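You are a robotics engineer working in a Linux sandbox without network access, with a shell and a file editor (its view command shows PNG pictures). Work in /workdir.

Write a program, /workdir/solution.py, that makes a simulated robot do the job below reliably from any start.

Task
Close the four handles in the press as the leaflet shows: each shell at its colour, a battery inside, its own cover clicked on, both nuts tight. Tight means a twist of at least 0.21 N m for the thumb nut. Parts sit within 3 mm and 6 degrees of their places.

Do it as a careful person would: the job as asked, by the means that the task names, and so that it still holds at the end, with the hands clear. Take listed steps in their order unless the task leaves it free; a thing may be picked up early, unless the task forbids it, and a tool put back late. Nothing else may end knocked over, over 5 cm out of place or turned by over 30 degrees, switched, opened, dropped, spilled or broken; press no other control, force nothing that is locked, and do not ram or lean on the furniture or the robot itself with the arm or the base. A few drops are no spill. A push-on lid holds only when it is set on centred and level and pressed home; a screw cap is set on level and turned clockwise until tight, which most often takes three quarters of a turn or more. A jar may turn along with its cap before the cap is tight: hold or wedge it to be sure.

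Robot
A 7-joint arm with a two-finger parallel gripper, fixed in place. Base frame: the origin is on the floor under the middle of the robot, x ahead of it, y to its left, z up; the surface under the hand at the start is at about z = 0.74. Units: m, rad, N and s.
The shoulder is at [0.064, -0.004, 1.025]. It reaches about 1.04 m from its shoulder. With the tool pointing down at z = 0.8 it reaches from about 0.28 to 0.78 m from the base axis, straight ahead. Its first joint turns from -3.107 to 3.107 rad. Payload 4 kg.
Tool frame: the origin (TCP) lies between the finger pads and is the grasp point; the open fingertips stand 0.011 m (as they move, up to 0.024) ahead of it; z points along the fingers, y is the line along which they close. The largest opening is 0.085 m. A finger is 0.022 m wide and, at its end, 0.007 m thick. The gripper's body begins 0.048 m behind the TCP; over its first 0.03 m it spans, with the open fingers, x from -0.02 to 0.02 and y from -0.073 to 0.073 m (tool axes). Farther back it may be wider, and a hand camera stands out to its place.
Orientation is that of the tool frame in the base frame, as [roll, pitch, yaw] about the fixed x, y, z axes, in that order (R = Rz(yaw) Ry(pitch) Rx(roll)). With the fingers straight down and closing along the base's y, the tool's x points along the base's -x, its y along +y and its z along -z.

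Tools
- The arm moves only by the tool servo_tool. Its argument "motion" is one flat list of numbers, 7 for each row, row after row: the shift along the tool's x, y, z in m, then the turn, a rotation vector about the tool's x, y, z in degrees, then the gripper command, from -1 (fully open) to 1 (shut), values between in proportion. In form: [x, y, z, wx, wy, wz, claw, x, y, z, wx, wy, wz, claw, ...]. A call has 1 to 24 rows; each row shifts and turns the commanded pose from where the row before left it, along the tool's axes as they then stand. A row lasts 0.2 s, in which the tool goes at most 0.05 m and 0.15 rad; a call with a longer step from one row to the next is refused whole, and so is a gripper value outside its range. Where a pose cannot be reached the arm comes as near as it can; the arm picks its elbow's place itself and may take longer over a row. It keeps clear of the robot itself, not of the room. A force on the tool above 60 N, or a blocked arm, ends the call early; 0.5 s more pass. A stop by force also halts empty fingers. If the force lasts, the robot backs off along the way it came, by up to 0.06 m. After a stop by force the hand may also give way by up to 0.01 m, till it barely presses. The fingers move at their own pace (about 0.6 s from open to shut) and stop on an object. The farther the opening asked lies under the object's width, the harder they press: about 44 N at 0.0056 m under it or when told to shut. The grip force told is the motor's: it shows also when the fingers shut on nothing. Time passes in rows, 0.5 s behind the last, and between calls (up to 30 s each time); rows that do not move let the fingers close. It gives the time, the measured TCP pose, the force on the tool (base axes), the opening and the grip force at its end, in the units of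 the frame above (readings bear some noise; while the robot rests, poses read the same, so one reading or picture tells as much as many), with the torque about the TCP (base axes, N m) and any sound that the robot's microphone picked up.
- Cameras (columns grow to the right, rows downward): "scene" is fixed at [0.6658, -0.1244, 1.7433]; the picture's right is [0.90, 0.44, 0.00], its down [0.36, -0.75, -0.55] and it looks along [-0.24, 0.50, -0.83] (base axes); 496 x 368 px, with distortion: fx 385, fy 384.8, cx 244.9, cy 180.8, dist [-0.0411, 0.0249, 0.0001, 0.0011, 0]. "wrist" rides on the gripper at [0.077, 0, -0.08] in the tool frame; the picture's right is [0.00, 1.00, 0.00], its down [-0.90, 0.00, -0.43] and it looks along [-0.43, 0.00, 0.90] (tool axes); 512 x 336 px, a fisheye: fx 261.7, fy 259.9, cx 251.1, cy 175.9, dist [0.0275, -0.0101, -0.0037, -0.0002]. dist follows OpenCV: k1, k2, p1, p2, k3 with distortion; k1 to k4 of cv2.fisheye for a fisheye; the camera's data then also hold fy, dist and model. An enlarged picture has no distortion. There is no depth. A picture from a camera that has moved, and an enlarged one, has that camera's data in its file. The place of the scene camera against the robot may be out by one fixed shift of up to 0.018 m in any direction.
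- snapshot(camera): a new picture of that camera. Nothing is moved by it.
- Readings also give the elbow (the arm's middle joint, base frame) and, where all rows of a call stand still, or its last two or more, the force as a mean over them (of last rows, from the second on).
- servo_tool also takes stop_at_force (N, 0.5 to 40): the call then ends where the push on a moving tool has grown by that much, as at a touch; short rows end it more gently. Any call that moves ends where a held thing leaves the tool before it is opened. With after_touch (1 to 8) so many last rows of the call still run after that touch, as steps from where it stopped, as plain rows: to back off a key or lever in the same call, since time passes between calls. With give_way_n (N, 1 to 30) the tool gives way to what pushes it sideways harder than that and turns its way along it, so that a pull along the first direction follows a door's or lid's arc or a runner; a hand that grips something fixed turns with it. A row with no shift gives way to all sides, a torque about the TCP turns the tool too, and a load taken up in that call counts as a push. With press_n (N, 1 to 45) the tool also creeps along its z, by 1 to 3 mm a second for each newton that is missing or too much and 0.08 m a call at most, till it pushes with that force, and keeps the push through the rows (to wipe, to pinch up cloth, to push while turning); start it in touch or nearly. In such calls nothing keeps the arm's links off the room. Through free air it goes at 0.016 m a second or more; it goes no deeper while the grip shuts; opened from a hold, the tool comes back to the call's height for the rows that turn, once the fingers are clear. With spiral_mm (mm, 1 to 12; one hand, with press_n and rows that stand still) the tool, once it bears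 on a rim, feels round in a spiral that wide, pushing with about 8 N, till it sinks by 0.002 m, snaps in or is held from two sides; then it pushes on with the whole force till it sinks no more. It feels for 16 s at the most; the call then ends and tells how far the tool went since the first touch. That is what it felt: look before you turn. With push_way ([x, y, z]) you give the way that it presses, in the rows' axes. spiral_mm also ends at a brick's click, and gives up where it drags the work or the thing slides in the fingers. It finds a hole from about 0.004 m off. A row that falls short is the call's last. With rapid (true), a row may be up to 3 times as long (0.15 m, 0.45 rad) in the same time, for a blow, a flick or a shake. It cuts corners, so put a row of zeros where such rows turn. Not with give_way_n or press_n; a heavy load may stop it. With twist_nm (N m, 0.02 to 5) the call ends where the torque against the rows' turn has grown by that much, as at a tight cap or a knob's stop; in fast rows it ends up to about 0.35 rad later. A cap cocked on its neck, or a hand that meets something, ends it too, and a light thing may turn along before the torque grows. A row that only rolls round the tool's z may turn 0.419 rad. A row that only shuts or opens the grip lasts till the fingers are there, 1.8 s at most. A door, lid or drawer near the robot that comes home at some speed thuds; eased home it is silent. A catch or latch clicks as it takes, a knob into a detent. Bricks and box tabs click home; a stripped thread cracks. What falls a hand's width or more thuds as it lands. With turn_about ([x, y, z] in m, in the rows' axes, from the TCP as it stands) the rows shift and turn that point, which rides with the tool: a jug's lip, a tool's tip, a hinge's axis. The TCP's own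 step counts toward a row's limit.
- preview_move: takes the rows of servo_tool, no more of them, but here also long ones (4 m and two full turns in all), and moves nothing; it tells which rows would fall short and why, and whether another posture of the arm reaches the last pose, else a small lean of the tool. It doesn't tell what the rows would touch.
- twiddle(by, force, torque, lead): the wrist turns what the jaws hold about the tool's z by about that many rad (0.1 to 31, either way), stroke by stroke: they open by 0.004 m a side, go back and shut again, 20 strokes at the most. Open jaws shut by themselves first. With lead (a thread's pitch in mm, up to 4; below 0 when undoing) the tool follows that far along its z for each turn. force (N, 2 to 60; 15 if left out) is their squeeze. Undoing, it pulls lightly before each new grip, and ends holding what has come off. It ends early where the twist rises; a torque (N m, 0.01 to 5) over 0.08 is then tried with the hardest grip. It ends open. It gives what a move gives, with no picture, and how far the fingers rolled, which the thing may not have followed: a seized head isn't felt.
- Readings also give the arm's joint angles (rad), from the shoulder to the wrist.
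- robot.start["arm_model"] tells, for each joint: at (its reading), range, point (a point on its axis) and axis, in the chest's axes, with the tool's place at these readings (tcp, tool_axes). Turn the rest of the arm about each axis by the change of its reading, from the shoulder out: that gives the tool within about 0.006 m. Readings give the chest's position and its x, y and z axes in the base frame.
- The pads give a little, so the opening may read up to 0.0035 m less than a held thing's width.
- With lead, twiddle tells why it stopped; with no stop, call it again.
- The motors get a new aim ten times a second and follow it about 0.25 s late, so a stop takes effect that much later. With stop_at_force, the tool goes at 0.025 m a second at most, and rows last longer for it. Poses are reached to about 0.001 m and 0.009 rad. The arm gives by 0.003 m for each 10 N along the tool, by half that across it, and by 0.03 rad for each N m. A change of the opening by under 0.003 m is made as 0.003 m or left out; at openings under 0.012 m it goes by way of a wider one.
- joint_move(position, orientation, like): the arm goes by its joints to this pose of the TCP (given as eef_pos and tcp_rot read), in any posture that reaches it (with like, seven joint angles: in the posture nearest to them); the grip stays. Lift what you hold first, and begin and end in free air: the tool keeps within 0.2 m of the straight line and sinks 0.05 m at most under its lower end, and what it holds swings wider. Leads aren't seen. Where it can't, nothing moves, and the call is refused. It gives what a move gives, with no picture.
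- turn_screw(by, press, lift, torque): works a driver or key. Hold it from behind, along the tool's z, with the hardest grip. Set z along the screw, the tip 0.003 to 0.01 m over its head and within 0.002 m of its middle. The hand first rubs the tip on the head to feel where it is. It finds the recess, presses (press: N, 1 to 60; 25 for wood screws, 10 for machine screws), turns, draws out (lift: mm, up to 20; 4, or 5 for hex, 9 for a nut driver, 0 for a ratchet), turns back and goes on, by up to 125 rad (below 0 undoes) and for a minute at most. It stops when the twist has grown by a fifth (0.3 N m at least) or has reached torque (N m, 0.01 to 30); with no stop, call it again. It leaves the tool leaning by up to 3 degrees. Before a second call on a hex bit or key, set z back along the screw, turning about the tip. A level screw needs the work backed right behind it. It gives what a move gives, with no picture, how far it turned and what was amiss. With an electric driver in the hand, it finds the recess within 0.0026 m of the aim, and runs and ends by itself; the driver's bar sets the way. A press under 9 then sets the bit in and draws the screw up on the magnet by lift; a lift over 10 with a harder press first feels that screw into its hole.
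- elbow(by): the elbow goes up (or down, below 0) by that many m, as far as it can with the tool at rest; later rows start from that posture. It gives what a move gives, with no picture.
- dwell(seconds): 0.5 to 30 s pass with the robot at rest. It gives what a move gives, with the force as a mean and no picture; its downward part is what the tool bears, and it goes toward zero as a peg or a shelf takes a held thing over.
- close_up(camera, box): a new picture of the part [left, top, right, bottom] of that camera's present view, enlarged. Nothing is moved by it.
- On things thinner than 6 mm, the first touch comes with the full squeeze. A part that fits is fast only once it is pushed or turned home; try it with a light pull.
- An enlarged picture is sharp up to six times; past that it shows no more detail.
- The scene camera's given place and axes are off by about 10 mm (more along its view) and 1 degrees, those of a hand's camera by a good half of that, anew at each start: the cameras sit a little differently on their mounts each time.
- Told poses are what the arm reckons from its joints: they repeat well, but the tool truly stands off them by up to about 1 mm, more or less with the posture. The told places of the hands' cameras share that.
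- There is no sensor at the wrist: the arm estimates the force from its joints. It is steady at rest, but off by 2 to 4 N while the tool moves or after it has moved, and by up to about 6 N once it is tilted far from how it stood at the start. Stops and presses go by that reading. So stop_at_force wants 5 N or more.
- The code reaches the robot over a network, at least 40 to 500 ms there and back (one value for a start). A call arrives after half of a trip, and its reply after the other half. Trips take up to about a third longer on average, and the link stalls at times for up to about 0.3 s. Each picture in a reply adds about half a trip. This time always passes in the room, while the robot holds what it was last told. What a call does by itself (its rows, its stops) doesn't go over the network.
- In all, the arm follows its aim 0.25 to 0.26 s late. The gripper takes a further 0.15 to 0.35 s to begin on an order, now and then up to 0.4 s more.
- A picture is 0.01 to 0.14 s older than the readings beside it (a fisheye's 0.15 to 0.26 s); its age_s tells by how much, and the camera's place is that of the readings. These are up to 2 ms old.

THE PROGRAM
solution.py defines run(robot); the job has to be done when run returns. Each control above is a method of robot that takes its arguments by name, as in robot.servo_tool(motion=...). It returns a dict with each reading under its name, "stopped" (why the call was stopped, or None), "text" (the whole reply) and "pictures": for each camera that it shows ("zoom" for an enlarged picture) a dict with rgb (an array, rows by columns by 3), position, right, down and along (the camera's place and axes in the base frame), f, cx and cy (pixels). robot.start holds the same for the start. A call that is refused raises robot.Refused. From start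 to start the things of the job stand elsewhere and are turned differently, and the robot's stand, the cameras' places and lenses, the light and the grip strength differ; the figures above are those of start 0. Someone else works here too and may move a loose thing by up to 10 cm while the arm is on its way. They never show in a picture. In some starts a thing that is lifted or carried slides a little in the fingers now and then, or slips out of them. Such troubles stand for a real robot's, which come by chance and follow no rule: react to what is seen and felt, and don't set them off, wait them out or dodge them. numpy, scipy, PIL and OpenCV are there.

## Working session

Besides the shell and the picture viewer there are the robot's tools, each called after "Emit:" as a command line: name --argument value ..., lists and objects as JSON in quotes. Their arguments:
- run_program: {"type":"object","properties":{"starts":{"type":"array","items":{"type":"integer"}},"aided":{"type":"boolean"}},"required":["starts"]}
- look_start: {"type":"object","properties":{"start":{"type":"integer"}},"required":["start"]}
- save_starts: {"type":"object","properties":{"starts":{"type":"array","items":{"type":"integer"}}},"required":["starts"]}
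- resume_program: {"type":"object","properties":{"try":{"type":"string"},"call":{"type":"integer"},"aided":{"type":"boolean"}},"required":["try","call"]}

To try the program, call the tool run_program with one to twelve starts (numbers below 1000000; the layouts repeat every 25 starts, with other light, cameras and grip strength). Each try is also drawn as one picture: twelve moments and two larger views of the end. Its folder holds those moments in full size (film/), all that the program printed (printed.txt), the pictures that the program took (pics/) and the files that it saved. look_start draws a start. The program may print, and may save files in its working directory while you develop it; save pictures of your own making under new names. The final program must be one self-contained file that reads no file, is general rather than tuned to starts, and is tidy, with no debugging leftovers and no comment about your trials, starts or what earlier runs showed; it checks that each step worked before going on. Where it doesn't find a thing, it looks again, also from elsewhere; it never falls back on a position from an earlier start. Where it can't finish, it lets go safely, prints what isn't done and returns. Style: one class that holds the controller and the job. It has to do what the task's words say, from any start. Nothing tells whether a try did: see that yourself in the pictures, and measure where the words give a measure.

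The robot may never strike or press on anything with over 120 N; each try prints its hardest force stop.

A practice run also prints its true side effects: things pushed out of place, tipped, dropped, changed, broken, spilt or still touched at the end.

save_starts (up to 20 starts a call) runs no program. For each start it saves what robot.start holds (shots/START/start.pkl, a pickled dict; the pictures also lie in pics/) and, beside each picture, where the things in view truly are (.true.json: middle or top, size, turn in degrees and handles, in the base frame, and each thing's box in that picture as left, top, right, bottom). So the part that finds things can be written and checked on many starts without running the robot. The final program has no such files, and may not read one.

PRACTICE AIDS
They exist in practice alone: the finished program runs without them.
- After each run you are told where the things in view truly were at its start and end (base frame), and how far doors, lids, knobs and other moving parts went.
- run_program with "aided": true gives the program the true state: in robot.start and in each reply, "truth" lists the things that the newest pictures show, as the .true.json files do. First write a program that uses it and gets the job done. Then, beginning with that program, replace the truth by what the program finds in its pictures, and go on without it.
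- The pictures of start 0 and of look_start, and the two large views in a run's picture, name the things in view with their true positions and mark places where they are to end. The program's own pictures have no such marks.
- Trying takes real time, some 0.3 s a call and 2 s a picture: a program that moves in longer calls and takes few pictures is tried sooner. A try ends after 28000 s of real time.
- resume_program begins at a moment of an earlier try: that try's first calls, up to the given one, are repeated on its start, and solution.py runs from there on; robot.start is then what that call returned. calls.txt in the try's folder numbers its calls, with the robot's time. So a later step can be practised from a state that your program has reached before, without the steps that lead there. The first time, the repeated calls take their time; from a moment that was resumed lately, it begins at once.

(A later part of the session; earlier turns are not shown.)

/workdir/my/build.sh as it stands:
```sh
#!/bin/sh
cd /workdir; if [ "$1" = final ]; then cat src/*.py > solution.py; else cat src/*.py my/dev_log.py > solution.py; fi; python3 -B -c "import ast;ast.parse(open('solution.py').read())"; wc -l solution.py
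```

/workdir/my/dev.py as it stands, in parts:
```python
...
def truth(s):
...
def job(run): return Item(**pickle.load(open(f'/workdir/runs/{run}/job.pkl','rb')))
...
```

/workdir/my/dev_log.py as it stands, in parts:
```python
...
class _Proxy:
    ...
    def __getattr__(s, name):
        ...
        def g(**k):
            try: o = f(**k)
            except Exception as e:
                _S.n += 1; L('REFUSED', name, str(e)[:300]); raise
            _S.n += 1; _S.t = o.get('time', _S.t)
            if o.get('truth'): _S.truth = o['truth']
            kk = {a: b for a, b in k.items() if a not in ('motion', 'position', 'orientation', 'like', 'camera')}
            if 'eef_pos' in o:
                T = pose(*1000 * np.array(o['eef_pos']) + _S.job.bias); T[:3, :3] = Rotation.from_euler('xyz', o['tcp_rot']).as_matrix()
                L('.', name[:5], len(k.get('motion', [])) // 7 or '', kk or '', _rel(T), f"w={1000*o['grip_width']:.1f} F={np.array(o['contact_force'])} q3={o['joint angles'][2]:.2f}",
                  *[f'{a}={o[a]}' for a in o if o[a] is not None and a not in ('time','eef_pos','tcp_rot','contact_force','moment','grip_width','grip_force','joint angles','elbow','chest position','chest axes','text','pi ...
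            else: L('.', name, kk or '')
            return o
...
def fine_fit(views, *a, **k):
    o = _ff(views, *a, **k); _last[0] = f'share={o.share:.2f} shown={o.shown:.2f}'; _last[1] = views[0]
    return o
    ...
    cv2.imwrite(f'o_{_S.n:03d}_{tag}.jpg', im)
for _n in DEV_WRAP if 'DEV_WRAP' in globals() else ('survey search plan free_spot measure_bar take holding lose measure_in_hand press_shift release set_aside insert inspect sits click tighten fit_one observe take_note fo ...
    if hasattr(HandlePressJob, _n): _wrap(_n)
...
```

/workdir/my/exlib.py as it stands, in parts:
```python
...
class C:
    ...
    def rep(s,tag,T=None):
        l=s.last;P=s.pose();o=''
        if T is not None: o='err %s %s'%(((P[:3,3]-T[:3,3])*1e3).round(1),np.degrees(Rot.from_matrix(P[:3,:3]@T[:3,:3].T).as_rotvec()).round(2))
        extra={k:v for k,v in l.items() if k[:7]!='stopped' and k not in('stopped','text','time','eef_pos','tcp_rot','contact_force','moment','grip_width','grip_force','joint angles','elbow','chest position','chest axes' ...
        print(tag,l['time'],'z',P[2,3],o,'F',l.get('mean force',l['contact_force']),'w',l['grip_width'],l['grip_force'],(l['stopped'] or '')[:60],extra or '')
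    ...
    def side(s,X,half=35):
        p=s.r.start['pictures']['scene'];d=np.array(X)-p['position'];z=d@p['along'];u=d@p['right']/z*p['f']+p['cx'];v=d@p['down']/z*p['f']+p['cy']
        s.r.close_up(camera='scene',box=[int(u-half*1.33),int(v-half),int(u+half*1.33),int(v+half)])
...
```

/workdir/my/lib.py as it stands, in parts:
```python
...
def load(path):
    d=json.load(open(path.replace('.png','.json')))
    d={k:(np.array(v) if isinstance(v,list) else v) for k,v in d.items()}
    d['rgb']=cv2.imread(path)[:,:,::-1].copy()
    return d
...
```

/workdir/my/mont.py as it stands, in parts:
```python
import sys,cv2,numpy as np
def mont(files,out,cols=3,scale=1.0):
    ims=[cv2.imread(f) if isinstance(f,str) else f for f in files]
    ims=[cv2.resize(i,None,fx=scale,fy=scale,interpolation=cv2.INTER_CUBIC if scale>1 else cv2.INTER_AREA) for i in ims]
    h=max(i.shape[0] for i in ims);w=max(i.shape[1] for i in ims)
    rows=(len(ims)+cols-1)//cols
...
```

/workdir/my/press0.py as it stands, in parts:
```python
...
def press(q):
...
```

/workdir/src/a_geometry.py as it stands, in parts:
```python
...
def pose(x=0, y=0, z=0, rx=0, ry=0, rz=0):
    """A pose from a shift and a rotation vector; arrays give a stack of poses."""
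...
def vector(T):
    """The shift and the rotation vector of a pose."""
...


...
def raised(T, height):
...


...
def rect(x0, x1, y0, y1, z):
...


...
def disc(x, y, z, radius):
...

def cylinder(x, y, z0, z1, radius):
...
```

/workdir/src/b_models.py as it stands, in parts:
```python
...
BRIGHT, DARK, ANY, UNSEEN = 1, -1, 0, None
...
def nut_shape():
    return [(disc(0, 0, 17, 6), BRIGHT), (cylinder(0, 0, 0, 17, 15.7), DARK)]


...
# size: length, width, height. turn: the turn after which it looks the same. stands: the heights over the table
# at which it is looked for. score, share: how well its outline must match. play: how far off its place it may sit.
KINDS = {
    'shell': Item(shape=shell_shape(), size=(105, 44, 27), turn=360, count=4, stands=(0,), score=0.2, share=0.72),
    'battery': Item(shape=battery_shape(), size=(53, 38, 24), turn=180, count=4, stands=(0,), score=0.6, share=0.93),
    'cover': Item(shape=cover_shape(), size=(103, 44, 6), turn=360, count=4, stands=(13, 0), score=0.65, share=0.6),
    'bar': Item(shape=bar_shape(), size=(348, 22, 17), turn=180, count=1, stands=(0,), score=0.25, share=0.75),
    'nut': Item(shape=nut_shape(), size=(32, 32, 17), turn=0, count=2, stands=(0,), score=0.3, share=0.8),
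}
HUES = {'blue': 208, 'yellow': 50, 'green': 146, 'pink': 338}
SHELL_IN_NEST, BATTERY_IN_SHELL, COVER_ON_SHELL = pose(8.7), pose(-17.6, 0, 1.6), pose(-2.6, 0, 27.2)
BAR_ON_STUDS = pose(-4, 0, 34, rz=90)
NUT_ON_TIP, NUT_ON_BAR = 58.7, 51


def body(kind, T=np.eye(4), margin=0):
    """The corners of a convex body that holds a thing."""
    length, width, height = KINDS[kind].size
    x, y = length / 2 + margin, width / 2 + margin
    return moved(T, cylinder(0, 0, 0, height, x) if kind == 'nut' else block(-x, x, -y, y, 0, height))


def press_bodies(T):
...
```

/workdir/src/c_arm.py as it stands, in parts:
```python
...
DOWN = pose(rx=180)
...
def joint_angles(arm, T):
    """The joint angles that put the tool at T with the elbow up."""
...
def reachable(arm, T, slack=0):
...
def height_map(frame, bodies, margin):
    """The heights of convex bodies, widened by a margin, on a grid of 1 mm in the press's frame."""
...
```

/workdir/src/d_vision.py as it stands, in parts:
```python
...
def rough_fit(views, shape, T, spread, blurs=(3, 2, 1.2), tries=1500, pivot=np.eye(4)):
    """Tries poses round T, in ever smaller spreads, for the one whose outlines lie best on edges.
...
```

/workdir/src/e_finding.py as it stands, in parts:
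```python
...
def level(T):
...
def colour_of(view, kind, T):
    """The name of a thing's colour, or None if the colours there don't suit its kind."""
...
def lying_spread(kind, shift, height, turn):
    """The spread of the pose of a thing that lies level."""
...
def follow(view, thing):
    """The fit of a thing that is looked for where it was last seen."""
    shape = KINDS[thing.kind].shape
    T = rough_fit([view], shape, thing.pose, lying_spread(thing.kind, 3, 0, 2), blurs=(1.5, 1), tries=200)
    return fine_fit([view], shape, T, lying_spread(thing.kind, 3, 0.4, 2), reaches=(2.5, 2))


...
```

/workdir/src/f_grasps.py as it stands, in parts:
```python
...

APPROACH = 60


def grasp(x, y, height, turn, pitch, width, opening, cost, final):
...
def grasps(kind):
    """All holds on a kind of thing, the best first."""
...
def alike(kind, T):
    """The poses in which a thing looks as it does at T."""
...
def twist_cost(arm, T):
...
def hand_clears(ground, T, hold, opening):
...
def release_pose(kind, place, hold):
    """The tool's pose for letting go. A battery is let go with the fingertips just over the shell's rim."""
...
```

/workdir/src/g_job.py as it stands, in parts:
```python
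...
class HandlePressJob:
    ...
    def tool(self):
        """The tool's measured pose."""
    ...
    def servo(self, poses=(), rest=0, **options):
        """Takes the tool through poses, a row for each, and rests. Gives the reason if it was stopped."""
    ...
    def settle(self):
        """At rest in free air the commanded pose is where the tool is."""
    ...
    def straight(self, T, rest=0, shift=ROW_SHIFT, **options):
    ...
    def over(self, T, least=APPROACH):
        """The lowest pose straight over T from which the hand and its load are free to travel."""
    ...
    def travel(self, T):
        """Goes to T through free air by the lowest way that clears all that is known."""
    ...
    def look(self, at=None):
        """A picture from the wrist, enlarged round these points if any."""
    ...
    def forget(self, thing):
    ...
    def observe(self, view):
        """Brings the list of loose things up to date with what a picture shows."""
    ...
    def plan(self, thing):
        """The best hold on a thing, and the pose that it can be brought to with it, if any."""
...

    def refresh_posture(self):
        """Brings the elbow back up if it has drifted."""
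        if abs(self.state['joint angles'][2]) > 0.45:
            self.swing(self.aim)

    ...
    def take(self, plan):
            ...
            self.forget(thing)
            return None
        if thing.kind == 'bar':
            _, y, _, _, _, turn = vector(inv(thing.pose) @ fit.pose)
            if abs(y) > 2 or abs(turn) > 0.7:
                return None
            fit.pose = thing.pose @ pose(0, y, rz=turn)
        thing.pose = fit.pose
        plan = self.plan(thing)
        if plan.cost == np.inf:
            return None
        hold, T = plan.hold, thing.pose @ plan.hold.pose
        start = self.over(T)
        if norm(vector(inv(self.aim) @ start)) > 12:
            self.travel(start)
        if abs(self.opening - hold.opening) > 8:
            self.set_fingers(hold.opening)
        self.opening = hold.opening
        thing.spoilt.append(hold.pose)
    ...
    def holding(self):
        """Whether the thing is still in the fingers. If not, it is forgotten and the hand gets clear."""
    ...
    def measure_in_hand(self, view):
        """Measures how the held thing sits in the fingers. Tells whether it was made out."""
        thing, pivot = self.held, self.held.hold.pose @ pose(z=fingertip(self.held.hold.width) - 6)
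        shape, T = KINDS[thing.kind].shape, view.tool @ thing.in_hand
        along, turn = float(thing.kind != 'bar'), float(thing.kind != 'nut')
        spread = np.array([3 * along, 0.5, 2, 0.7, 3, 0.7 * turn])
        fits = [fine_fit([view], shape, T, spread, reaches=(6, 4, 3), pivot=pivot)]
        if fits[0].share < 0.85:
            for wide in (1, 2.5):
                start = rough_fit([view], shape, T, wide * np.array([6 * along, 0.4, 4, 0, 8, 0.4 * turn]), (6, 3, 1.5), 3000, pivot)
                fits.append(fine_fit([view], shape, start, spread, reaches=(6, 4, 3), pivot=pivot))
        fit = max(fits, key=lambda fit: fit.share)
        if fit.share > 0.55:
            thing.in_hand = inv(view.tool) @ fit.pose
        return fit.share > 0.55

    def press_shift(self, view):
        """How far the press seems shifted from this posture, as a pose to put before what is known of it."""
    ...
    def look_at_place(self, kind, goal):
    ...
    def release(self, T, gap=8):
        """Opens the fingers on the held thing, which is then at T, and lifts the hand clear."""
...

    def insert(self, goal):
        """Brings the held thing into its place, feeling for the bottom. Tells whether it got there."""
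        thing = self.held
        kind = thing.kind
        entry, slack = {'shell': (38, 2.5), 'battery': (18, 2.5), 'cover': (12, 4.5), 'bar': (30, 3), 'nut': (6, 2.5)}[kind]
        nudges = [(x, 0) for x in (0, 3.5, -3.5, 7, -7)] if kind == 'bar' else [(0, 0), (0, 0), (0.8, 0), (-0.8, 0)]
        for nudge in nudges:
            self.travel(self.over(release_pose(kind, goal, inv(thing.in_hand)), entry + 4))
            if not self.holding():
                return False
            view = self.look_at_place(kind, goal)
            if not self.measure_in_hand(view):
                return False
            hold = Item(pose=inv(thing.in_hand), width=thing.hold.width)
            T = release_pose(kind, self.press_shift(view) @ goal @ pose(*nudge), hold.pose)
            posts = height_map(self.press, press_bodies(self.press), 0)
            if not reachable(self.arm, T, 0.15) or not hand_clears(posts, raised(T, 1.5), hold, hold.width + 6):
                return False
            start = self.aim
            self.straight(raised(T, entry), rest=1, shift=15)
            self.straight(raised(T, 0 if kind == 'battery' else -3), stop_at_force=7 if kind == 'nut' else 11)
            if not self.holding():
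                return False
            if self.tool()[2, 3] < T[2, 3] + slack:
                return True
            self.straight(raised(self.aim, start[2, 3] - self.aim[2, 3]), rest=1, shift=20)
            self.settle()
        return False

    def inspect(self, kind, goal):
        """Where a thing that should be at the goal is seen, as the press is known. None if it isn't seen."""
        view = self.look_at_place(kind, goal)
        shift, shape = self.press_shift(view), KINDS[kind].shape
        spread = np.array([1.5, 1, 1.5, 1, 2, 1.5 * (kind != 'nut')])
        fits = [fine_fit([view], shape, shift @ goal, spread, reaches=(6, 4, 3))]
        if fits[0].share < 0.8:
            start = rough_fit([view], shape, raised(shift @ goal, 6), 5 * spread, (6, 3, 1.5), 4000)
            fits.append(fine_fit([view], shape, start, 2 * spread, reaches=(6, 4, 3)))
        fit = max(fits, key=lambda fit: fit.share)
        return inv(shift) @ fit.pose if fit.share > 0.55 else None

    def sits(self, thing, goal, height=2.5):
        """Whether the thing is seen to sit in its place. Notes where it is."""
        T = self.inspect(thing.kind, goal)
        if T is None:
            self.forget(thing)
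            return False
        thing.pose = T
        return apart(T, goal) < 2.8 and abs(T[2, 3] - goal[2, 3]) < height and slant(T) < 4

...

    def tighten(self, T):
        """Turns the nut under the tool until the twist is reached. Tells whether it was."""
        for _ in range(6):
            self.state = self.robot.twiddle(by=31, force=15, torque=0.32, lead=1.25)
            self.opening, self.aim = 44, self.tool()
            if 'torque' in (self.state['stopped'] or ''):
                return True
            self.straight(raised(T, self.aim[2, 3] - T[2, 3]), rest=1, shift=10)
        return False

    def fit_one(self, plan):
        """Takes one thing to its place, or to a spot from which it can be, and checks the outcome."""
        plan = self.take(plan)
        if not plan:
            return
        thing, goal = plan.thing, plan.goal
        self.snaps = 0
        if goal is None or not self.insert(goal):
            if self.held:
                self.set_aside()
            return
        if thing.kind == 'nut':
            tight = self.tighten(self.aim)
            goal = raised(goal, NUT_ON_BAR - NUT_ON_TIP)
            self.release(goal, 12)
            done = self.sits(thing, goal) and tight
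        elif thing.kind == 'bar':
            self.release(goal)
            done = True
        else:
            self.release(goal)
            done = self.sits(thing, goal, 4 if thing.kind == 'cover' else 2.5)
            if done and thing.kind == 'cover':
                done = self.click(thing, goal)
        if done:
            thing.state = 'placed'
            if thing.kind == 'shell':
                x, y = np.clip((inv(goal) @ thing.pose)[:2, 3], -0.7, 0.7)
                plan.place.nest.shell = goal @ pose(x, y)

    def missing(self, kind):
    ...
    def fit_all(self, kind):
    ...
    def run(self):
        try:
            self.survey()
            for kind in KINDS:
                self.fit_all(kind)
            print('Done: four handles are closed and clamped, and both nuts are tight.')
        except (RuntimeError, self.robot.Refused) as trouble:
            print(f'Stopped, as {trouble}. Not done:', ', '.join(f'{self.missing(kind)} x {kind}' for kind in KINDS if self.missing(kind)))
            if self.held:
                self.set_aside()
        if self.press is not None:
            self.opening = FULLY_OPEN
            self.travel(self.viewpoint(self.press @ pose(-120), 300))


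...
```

View /workdir/my/m.png

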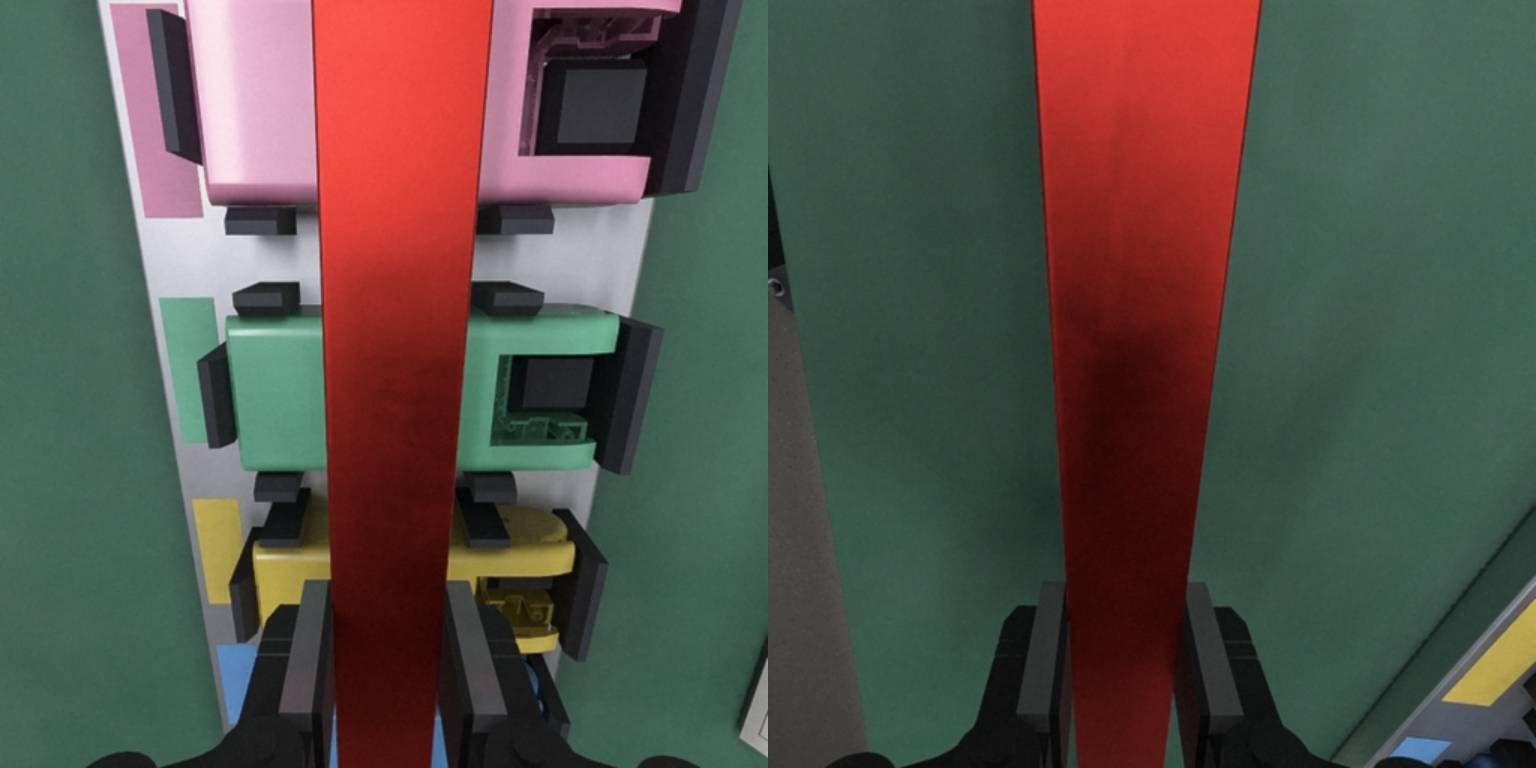

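```bash
cd /workdir; python3 - <<'EOF'
import re
def sub(f,a,b):
    s=open(f).read(); assert s.count(a)==1,(f,a,s.count(a)); open(f,'w').write(s.replace(a,b))
f='src/b_models.py'
sub(f,"""    return [(disc(0, 0, 17, 6), BRIGHT), (cylinder(0, 0, 0, 17, 15.7), DARK)]""","""    return [(disc(0, 0, 17, 6.1), BRIGHT), (cylinder(0, 0, 3.5, 17, 16), DARK)]""")
sub(f,"""how well its outline must match. play: how far off its place it may sit.""","""how well its outline must match.""")
sub(f,"""HUES = {""","""CLOSE_SHAPES = {'bar': [(rect(-174, 174, -11, 11, 17), ANY)],
                'nut': [(disc(0, 0, 17, 6.1), BRIGHT), (disc(0, 0, 17, 4.35), DARK)]}
HUES = {""")
sub(f,"NUT_ON_TIP, NUT_ON_BAR = 58.7, 51","NUT_ON_TIP, NUT_ON_BAR = 58.7, 50.4")
f='src/g_job.py'
s=open(f).read()
a=s.index("    def refresh_posture(self):");b=s.index("        plan = self.plan(thing)\n        if plan.cost == np.inf:\n            return None")
s=s[:a]+'''    def raise_elbow(self):
        """Brings the elbow back up if it has drifted to the side."""
        if abs(self.state['joint angles'][2]) > 0.4:
            self.state = self.robot.elbow(by=0.3)
            self.servo(rest=1)
            self.settle()

    def home_in(self, T):
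        """Goes to T and corrects the commanded pose by what the readings show to be missing."""
        self.straight(T, rest=2, shift=15)
        for _ in range(4):
            miss = vector(inv(self.tool()) @ T)
            if norm(miss[:2]) < 0.35 and abs(miss[5]) < (0.1 if self.held.kind == 'bar' else 0.5):
                break
            self.servo([self.aim @ pose(*0.8 * miss)], rest=2)

    def take(self, plan):
        """Looks at a thing from close by, grips and lifts it. Gives the plan that was followed, or None."""
        thing = plan.thing
        self.opening = max(plan.hold.opening, 56)
        toward_hole = pose(HOLE_IN_SIGHT if thing.kind == 'bar' else 0)
        if self.travel(self.over(thing.pose @ plan.hold.pose @ toward_hole)):
            return None
        self.raise_elbow()
        view = self.look()
        self.observe(view)
        fit = follow(view, thing)
        if (thing.state != 'loose' or fit.share < 0.8 * KINDS[thing.kind].share
                or thing.kind == 'bar' and not colour_of(view, 'bar', fit.pose)):
            self.forget(thing)
            return None
        thing.pose = fit.pose
'''+s[b:]
open(f,'w').write(s)
sub(f,"shape, T = KINDS[thing.kind].shape, view.tool @ thing.in_hand","shape, T = close_shape(thing.kind), view.tool @ thing.in_hand")
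sub('src/b_models.py',"def body(kind","def close_shape(kind):\n    return CLOSE_SHAPES.get(kind, KINDS[kind].shape)\n\n\ndef body(kind")
sub('src/f_grasps.py',"APPROACH = 60\n","APPROACH = 60\nHOLE_IN_SIGHT = 80\n")
s=open(f).read()
a=s.index("    def insert(self, goal):");b=s.index("    def sits(self")
s=s[:a]+'''    def insert(self, goal):
        """Brings the held thing into its place, feeling for the bottom. Tells whether it got there."""
        thing = self.held
        kind = thing.kind
        entry, slack = {'shell': (38, 2.5), 'battery': (18, 2.5), 'cover': (12, 4.5), 'bar': (25, 3), 'nut': (4, 2.5)}[kind]
        for nudge in (0,) if kind == 'bar' else (0, 0, 0.8, -0.8):
            self.travel(self.over(release_pose(kind, goal, inv(thing.in_hand)), entry + 8))
            if not self.holding():
                return False
            view = self.look_at_place(kind, goal)
            if not self.measure_in_hand(view):
                return False
            hold = Item(pose=inv(thing.in_hand), width=thing.hold.width)
            T = release_pose(kind, self.press_shift(view) @ goal @ pose(nudge), hold.pose)
            posts = height_map(self.press, press_bodies(self.press), 0)
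            if not reachable(self.arm, T, 0.15) or not hand_clears(posts, raised(T, 1.5), hold, hold.width + 6):
                return False
            start = self.aim
            self.home_in(raised(T, entry))
            end = raised(self.aim, -entry - (0 if kind == 'battery' else 3))
            if kind == 'bar':
                turns = np.arange(24) * 45
                self.servo(raised(self.aim @ pose(rz=turns) @ pose(1.2) @ pose(rz=-turns), -2 - turns / 150))
            self.straight(end, stop_at_force=7 if kind == 'nut' else 11)
            if not self.holding():
                return False
            if self.tool()[2, 3] < T[2, 3] + slack:
                return True
            self.straight(raised(self.aim, start[2, 3] - self.aim[2, 3]), rest=1, shift=20)
            self.settle()
        return False

    def inspect(self, kind, goal):
        """Where a thing that should be at the goal is seen, as the press is known. None if it isn't seen."""
        view = self.look_at_place(kind, goal)
        shift, shape = self.press_shift(view), close_shape(kind)
        spread = np.array({'bar': (0, 1, 1.5, 0, 1, 0.5), 'nut': (0.15, 0.15, 1.5, 0, 0, 0)}.get(kind, (1.5, 1, 1.5, 1, 2, 1.5)))
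        fits = [fine_fit([view], shape, shift @ goal, spread, reaches=(6, 4, 3))]
        if fits[0].share < 0.8:
            start = rough_fit([view], shape, raised(shift @ goal, 6), 5 * spread, (6, 3, 1.5), 4000)
            fits.append(fine_fit([view], shape, start, 2 * spread, reaches=(6, 4, 3)))
        fit = max(fits, key=lambda fit: fit.share)
        return inv(shift) @ fit.pose if fit.share > 0.55 else None

'''+s[b:]
a=s.index("    def tighten(self, T):");b=s.index("    def fit_one(self")
s=s[:a]+'''    def turn_nut(self):
        """Turns the nut between the fingers for a minute at most and lifts the hand. Tells whether it grew tight."""
        self.state = self.robot.twiddle(by=31, force=15, torque=NUT_TORQUE, lead=1.25)
        tight = 'torque' in (self.state['stopped'] or '')
        self.opening, self.aim = 48, self.tool()
        self.straight(raised(self.aim, 45), shift=25)
        roll = np.degrees(self.state['joint angles'][6])
        self.servo(self.aim @ pose(rz=np.linspace(0, -roll, 12)[1:]), rest=1)
        self.raise_elbow()
        return tight

    def tighten(self, nut, goal):
        """Screws a nut that stands on its stud down. Tells whether it is tight and seen to bear on the bar."""
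        hold, tight = grasps('nut')[0], False
        tools = alike('nut', goal) @ hold.pose
        T = tools[twist_cost(self.arm, tools).argmin()]
        for _ in range(8):
            self.opening = hold.opening
            self.travel(self.over(T, 50))
            down = self.sits(nut, goal, 1.5)
            if nut.state == 'gone' or tight and down:
                return down
            self.straight(raised(T, 30))
            self.straight(raised(T, max(nut.pose[2, 3] - goal[2, 3], 0) + 1), stop_at_force=12)
            tight = self.turn_nut()
        raise RuntimeError('a nut would not screw down')

'''+s[b:]
open(f,'w').write(s)
sub(f,"""            tight = self.tighten(self.aim)
            goal = raised(goal, NUT_ON_BAR - NUT_ON_TIP)
            self.release(goal, 12)
            done = self.sits(thing, goal) and tight
        elif thing.kind == 'bar':
            self.release(goal)
            done = True
        else:
            self.release(goal)
            done = self.sits(thing, goal, 4 if thing.kind == 'cover' else 2.5)
""","""            thing.state, thing.pose, self.held = 'placed', goal, None
            self.turn_nut()
            done = self.tighten(thing, raised(goal, NUT_ON_BAR - NUT_ON_TIP))
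        else:
            self.release(goal)
            done = self.sits(thing, goal, 4 if thing.kind in ('cover', 'bar') else 2.5)
""")
sub(f,"""                self.fit_all(kind)
""","""                self.fit_all(kind)
            for nut in [thing for thing in self.things if thing.kind == 'nut' and thing.state == 'placed']:
                self.tighten(nut, level(nut.pose))
""")
sub('src/b_models.py',"NUT_ON_TIP, NUT_ON_BAR = 58.7, 50.4\n","NUT_ON_TIP, NUT_ON_BAR = 58.7, 50.4\nNUT_TORQUE = 0.32\n")
sub('src/e_finding.py',"""    T = rough_fit([view], shape, thing.pose, lying_spread(thing.kind, 3, 0, 2), blurs=(1.5, 1), tries=200)""","""    spread = lying_spread(thing.kind, 3, 0, 2) + [5 * (thing.kind == 'bar'), 0, 0, 0, 0, 0]
    T = rough_fit([view], shape, thing.pose, spread, blurs=(1.5, 1), tries=300)""")
sub('my/dev_log.py',"'stopped'," if False else "'chest axes','text','pictures','truth')","'chest axes','text','pictures','truth',\"joints allow a turn about the tool's z of\",'mean force','stops so far')")
sub('my/dev_log.py',"q3={o['joint angles'][2]:.2f}","q3={o['joint angles'][2]:.2f} q7={o['joint angles'][6]:.2f}")
sub('my/dev_log.py',"observe take_note","home_in observe take_note")
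EOF
cd my; python3 - <<'EOF'
from dev import *
j=job('010_start2');T=j.press@pose(0,0,100)@DOWN
print(joint_angles(j.arm,T),joint_angles(j.arm,T@pose(rz=20)))
EOF
cat t6.py
```

```text
[ 0.04  0.64  0.    1.61  0.    0.89 -0.04] [ 0.04  0.64  0.    1.61  0.    0.89 -0.39]
# offline planning over the known layouts
from dev import *
import random
for s in map(int,sys.argv[1:]):
    st=pickle.load(open(f'shots/{s}/start.pkl','rb'));j=HandlePressJob(Item(start=st));TR=truth(s)
    try:
        P,M,Lf,_=pickle.load(open(glob.glob(f'runs/*_start{s}/cal.pkl')[-1],'rb'))
    except Exception:
        v=make_view(st['pictures']['scene']);P=find_press(v,pose(400,100,754),650)
        # correct the scene camera by the parts
        d=[]
        for t in TR:
            if t.kind=='cover':
                T=rough_fit([v],KINDS['cover'].shape,raised(t.pose,P[2,3]-753.6),np.array([25,25,0,0,0,2]),(2,1,0.7),1500);d.append(T[:3,3]-t.pose[:3,3])
        P=pose(*-np.median(d,0))@P;Lf=P@pose(165,0,-13.6)
    P[2,3]=753.6;Lf[2,3]=740
    j.press=P;j.leaflet=Lf;j.fixtures=press_bodies(P)+leaflet_bodies(Lf);j.table=[moved(P,PLATE),moved(Lf,LEAFLET[:2])]
    j.nests=[Item(colour=c,y=y,shell=P@pose(0,y)@SHELL_IN_NEST) for c,y in zip(HUES,NEST_Y)]
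    for t in TR: j.take_note(Item(kind=t.kind,colour=t.name.split()[0] if t.kind in('shell','cover') else 'black',pose=t.pose,blur=1,state='loose',spoilt=[]))
    print('==',s,len(j.things))
    for kind in KINDS:
        for _ in range(12):
            if not j.wanted(kind): break
            t0=time.time();p=min((j.plan(t) for t in j.wanted(kind)),key=lambda p:p.cost)
            if p.cost==np.inf: print('   NO HOLD',kind);break
            t=p.thing;h=p.hold;tipp=moved(h.pose,[[0,0,fingertip(h.width)]])[0]
            msg='  %-7s %-6s cost %4.1f xy %5.1f %5.1f h %4.1f turn %4.0f pitch %2.0f w %2.0f open %2.0f r %3.0f'%(kind,t.colour,p.cost,tipp[0],tipp[1],h.height,heading(h.pose),slant(h.pose),h.width,h.opening,norm(t.pose[:2,3]-[60,0]))
            if p.goal is None:
                t.state='held';t.hold=h;t.in_hand=inv(h.pose);sp=j.free_spot(t);t.state='loose'
                if sp is None: print(msg,'NO SPOT');break
                t.pose=sp;msg+=' STAGE %s'%vector(inv(P)@sp)[[0,1,5]].round()
            else:
                t.pose=p.goal;t.state='placed'
            if p.cost>1.5 or p.goal is None: print(msg,'%.1fs'%(time.time()-t0))
```

```bash
cd /workdir; python3 - <<'EOF'
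f='src/g_job.py';s=open(f).read()
s=s.replace("np.linspace(0, -roll, 12)[1:]","np.linspace(0, roll, 24)[1:]");open(f,'w').write(s)
EOF
my/build.sh; cd my; python3 - <<'EOF'
from dev import *
P,M,Lf,_=pickle.load(open(glob.glob('../runs/*_start9/cal.pkl')[-1],'rb'))
print(vector(P),vector(inv(P)@Lf))
for t in truth(9): print(t.name,vector(inv(P)@t.pose)[[0,1,5]],norm(t.pose[:2,3]-[64,0]).round())
EOF
python3 mont.py m.png 2 1.5 ../runs/009_start9/pics/000_scene.png ../runs/009_start9/pics/019_wrist.png
```

```text
1428 solution.pyTraceback (most recent call last):
  File "<stdin>", line 2, in <module>
IndexError: list index out of range
[ WARN:0@0.013] global loadsave.cpp:275 findDecoder imread_('../runs/009_start9/pics/019_wrist.png'): can't open/read file: check file path/integrity
Traceback (most recent call last):
  File "/workdir/my/mont.py", line 13, in <module>
    mont(sys.argv[4:],sys.argv[1],int(sys.argv[2]),float(sys.argv[3]))
    ~~~~^^^^^^^^^^^^^^^^^^^^^^^^^^^^^^^^^^^^^^^^^^^^^^^^^^^^^^^^^^^^^^
  File "/workdir/my/mont.py", line 4, in mont
    ims=[cv2.resize(i,None,fx=scale,fy=scale,interpolation=cv2.INTER_CUBIC if scale>1 else cv2.INTER_AREA) for i in ims]
         ~~~~~~~~~~^^^^^^^^^^^^^^^^^^^^^^^^^^^^^^^^^^^^^^^^^^^^^^^^^^^^^^^^^^^^^^^^^^^^^^^^^^^^^^^^^^^^^^^
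cv2.error: OpenCV(4.12.0) /io/opencv/modules/imgproc/src/resize.cpp:4208: error: (-215:Assertion failed) !ssize.empty() in function 'resize'
```

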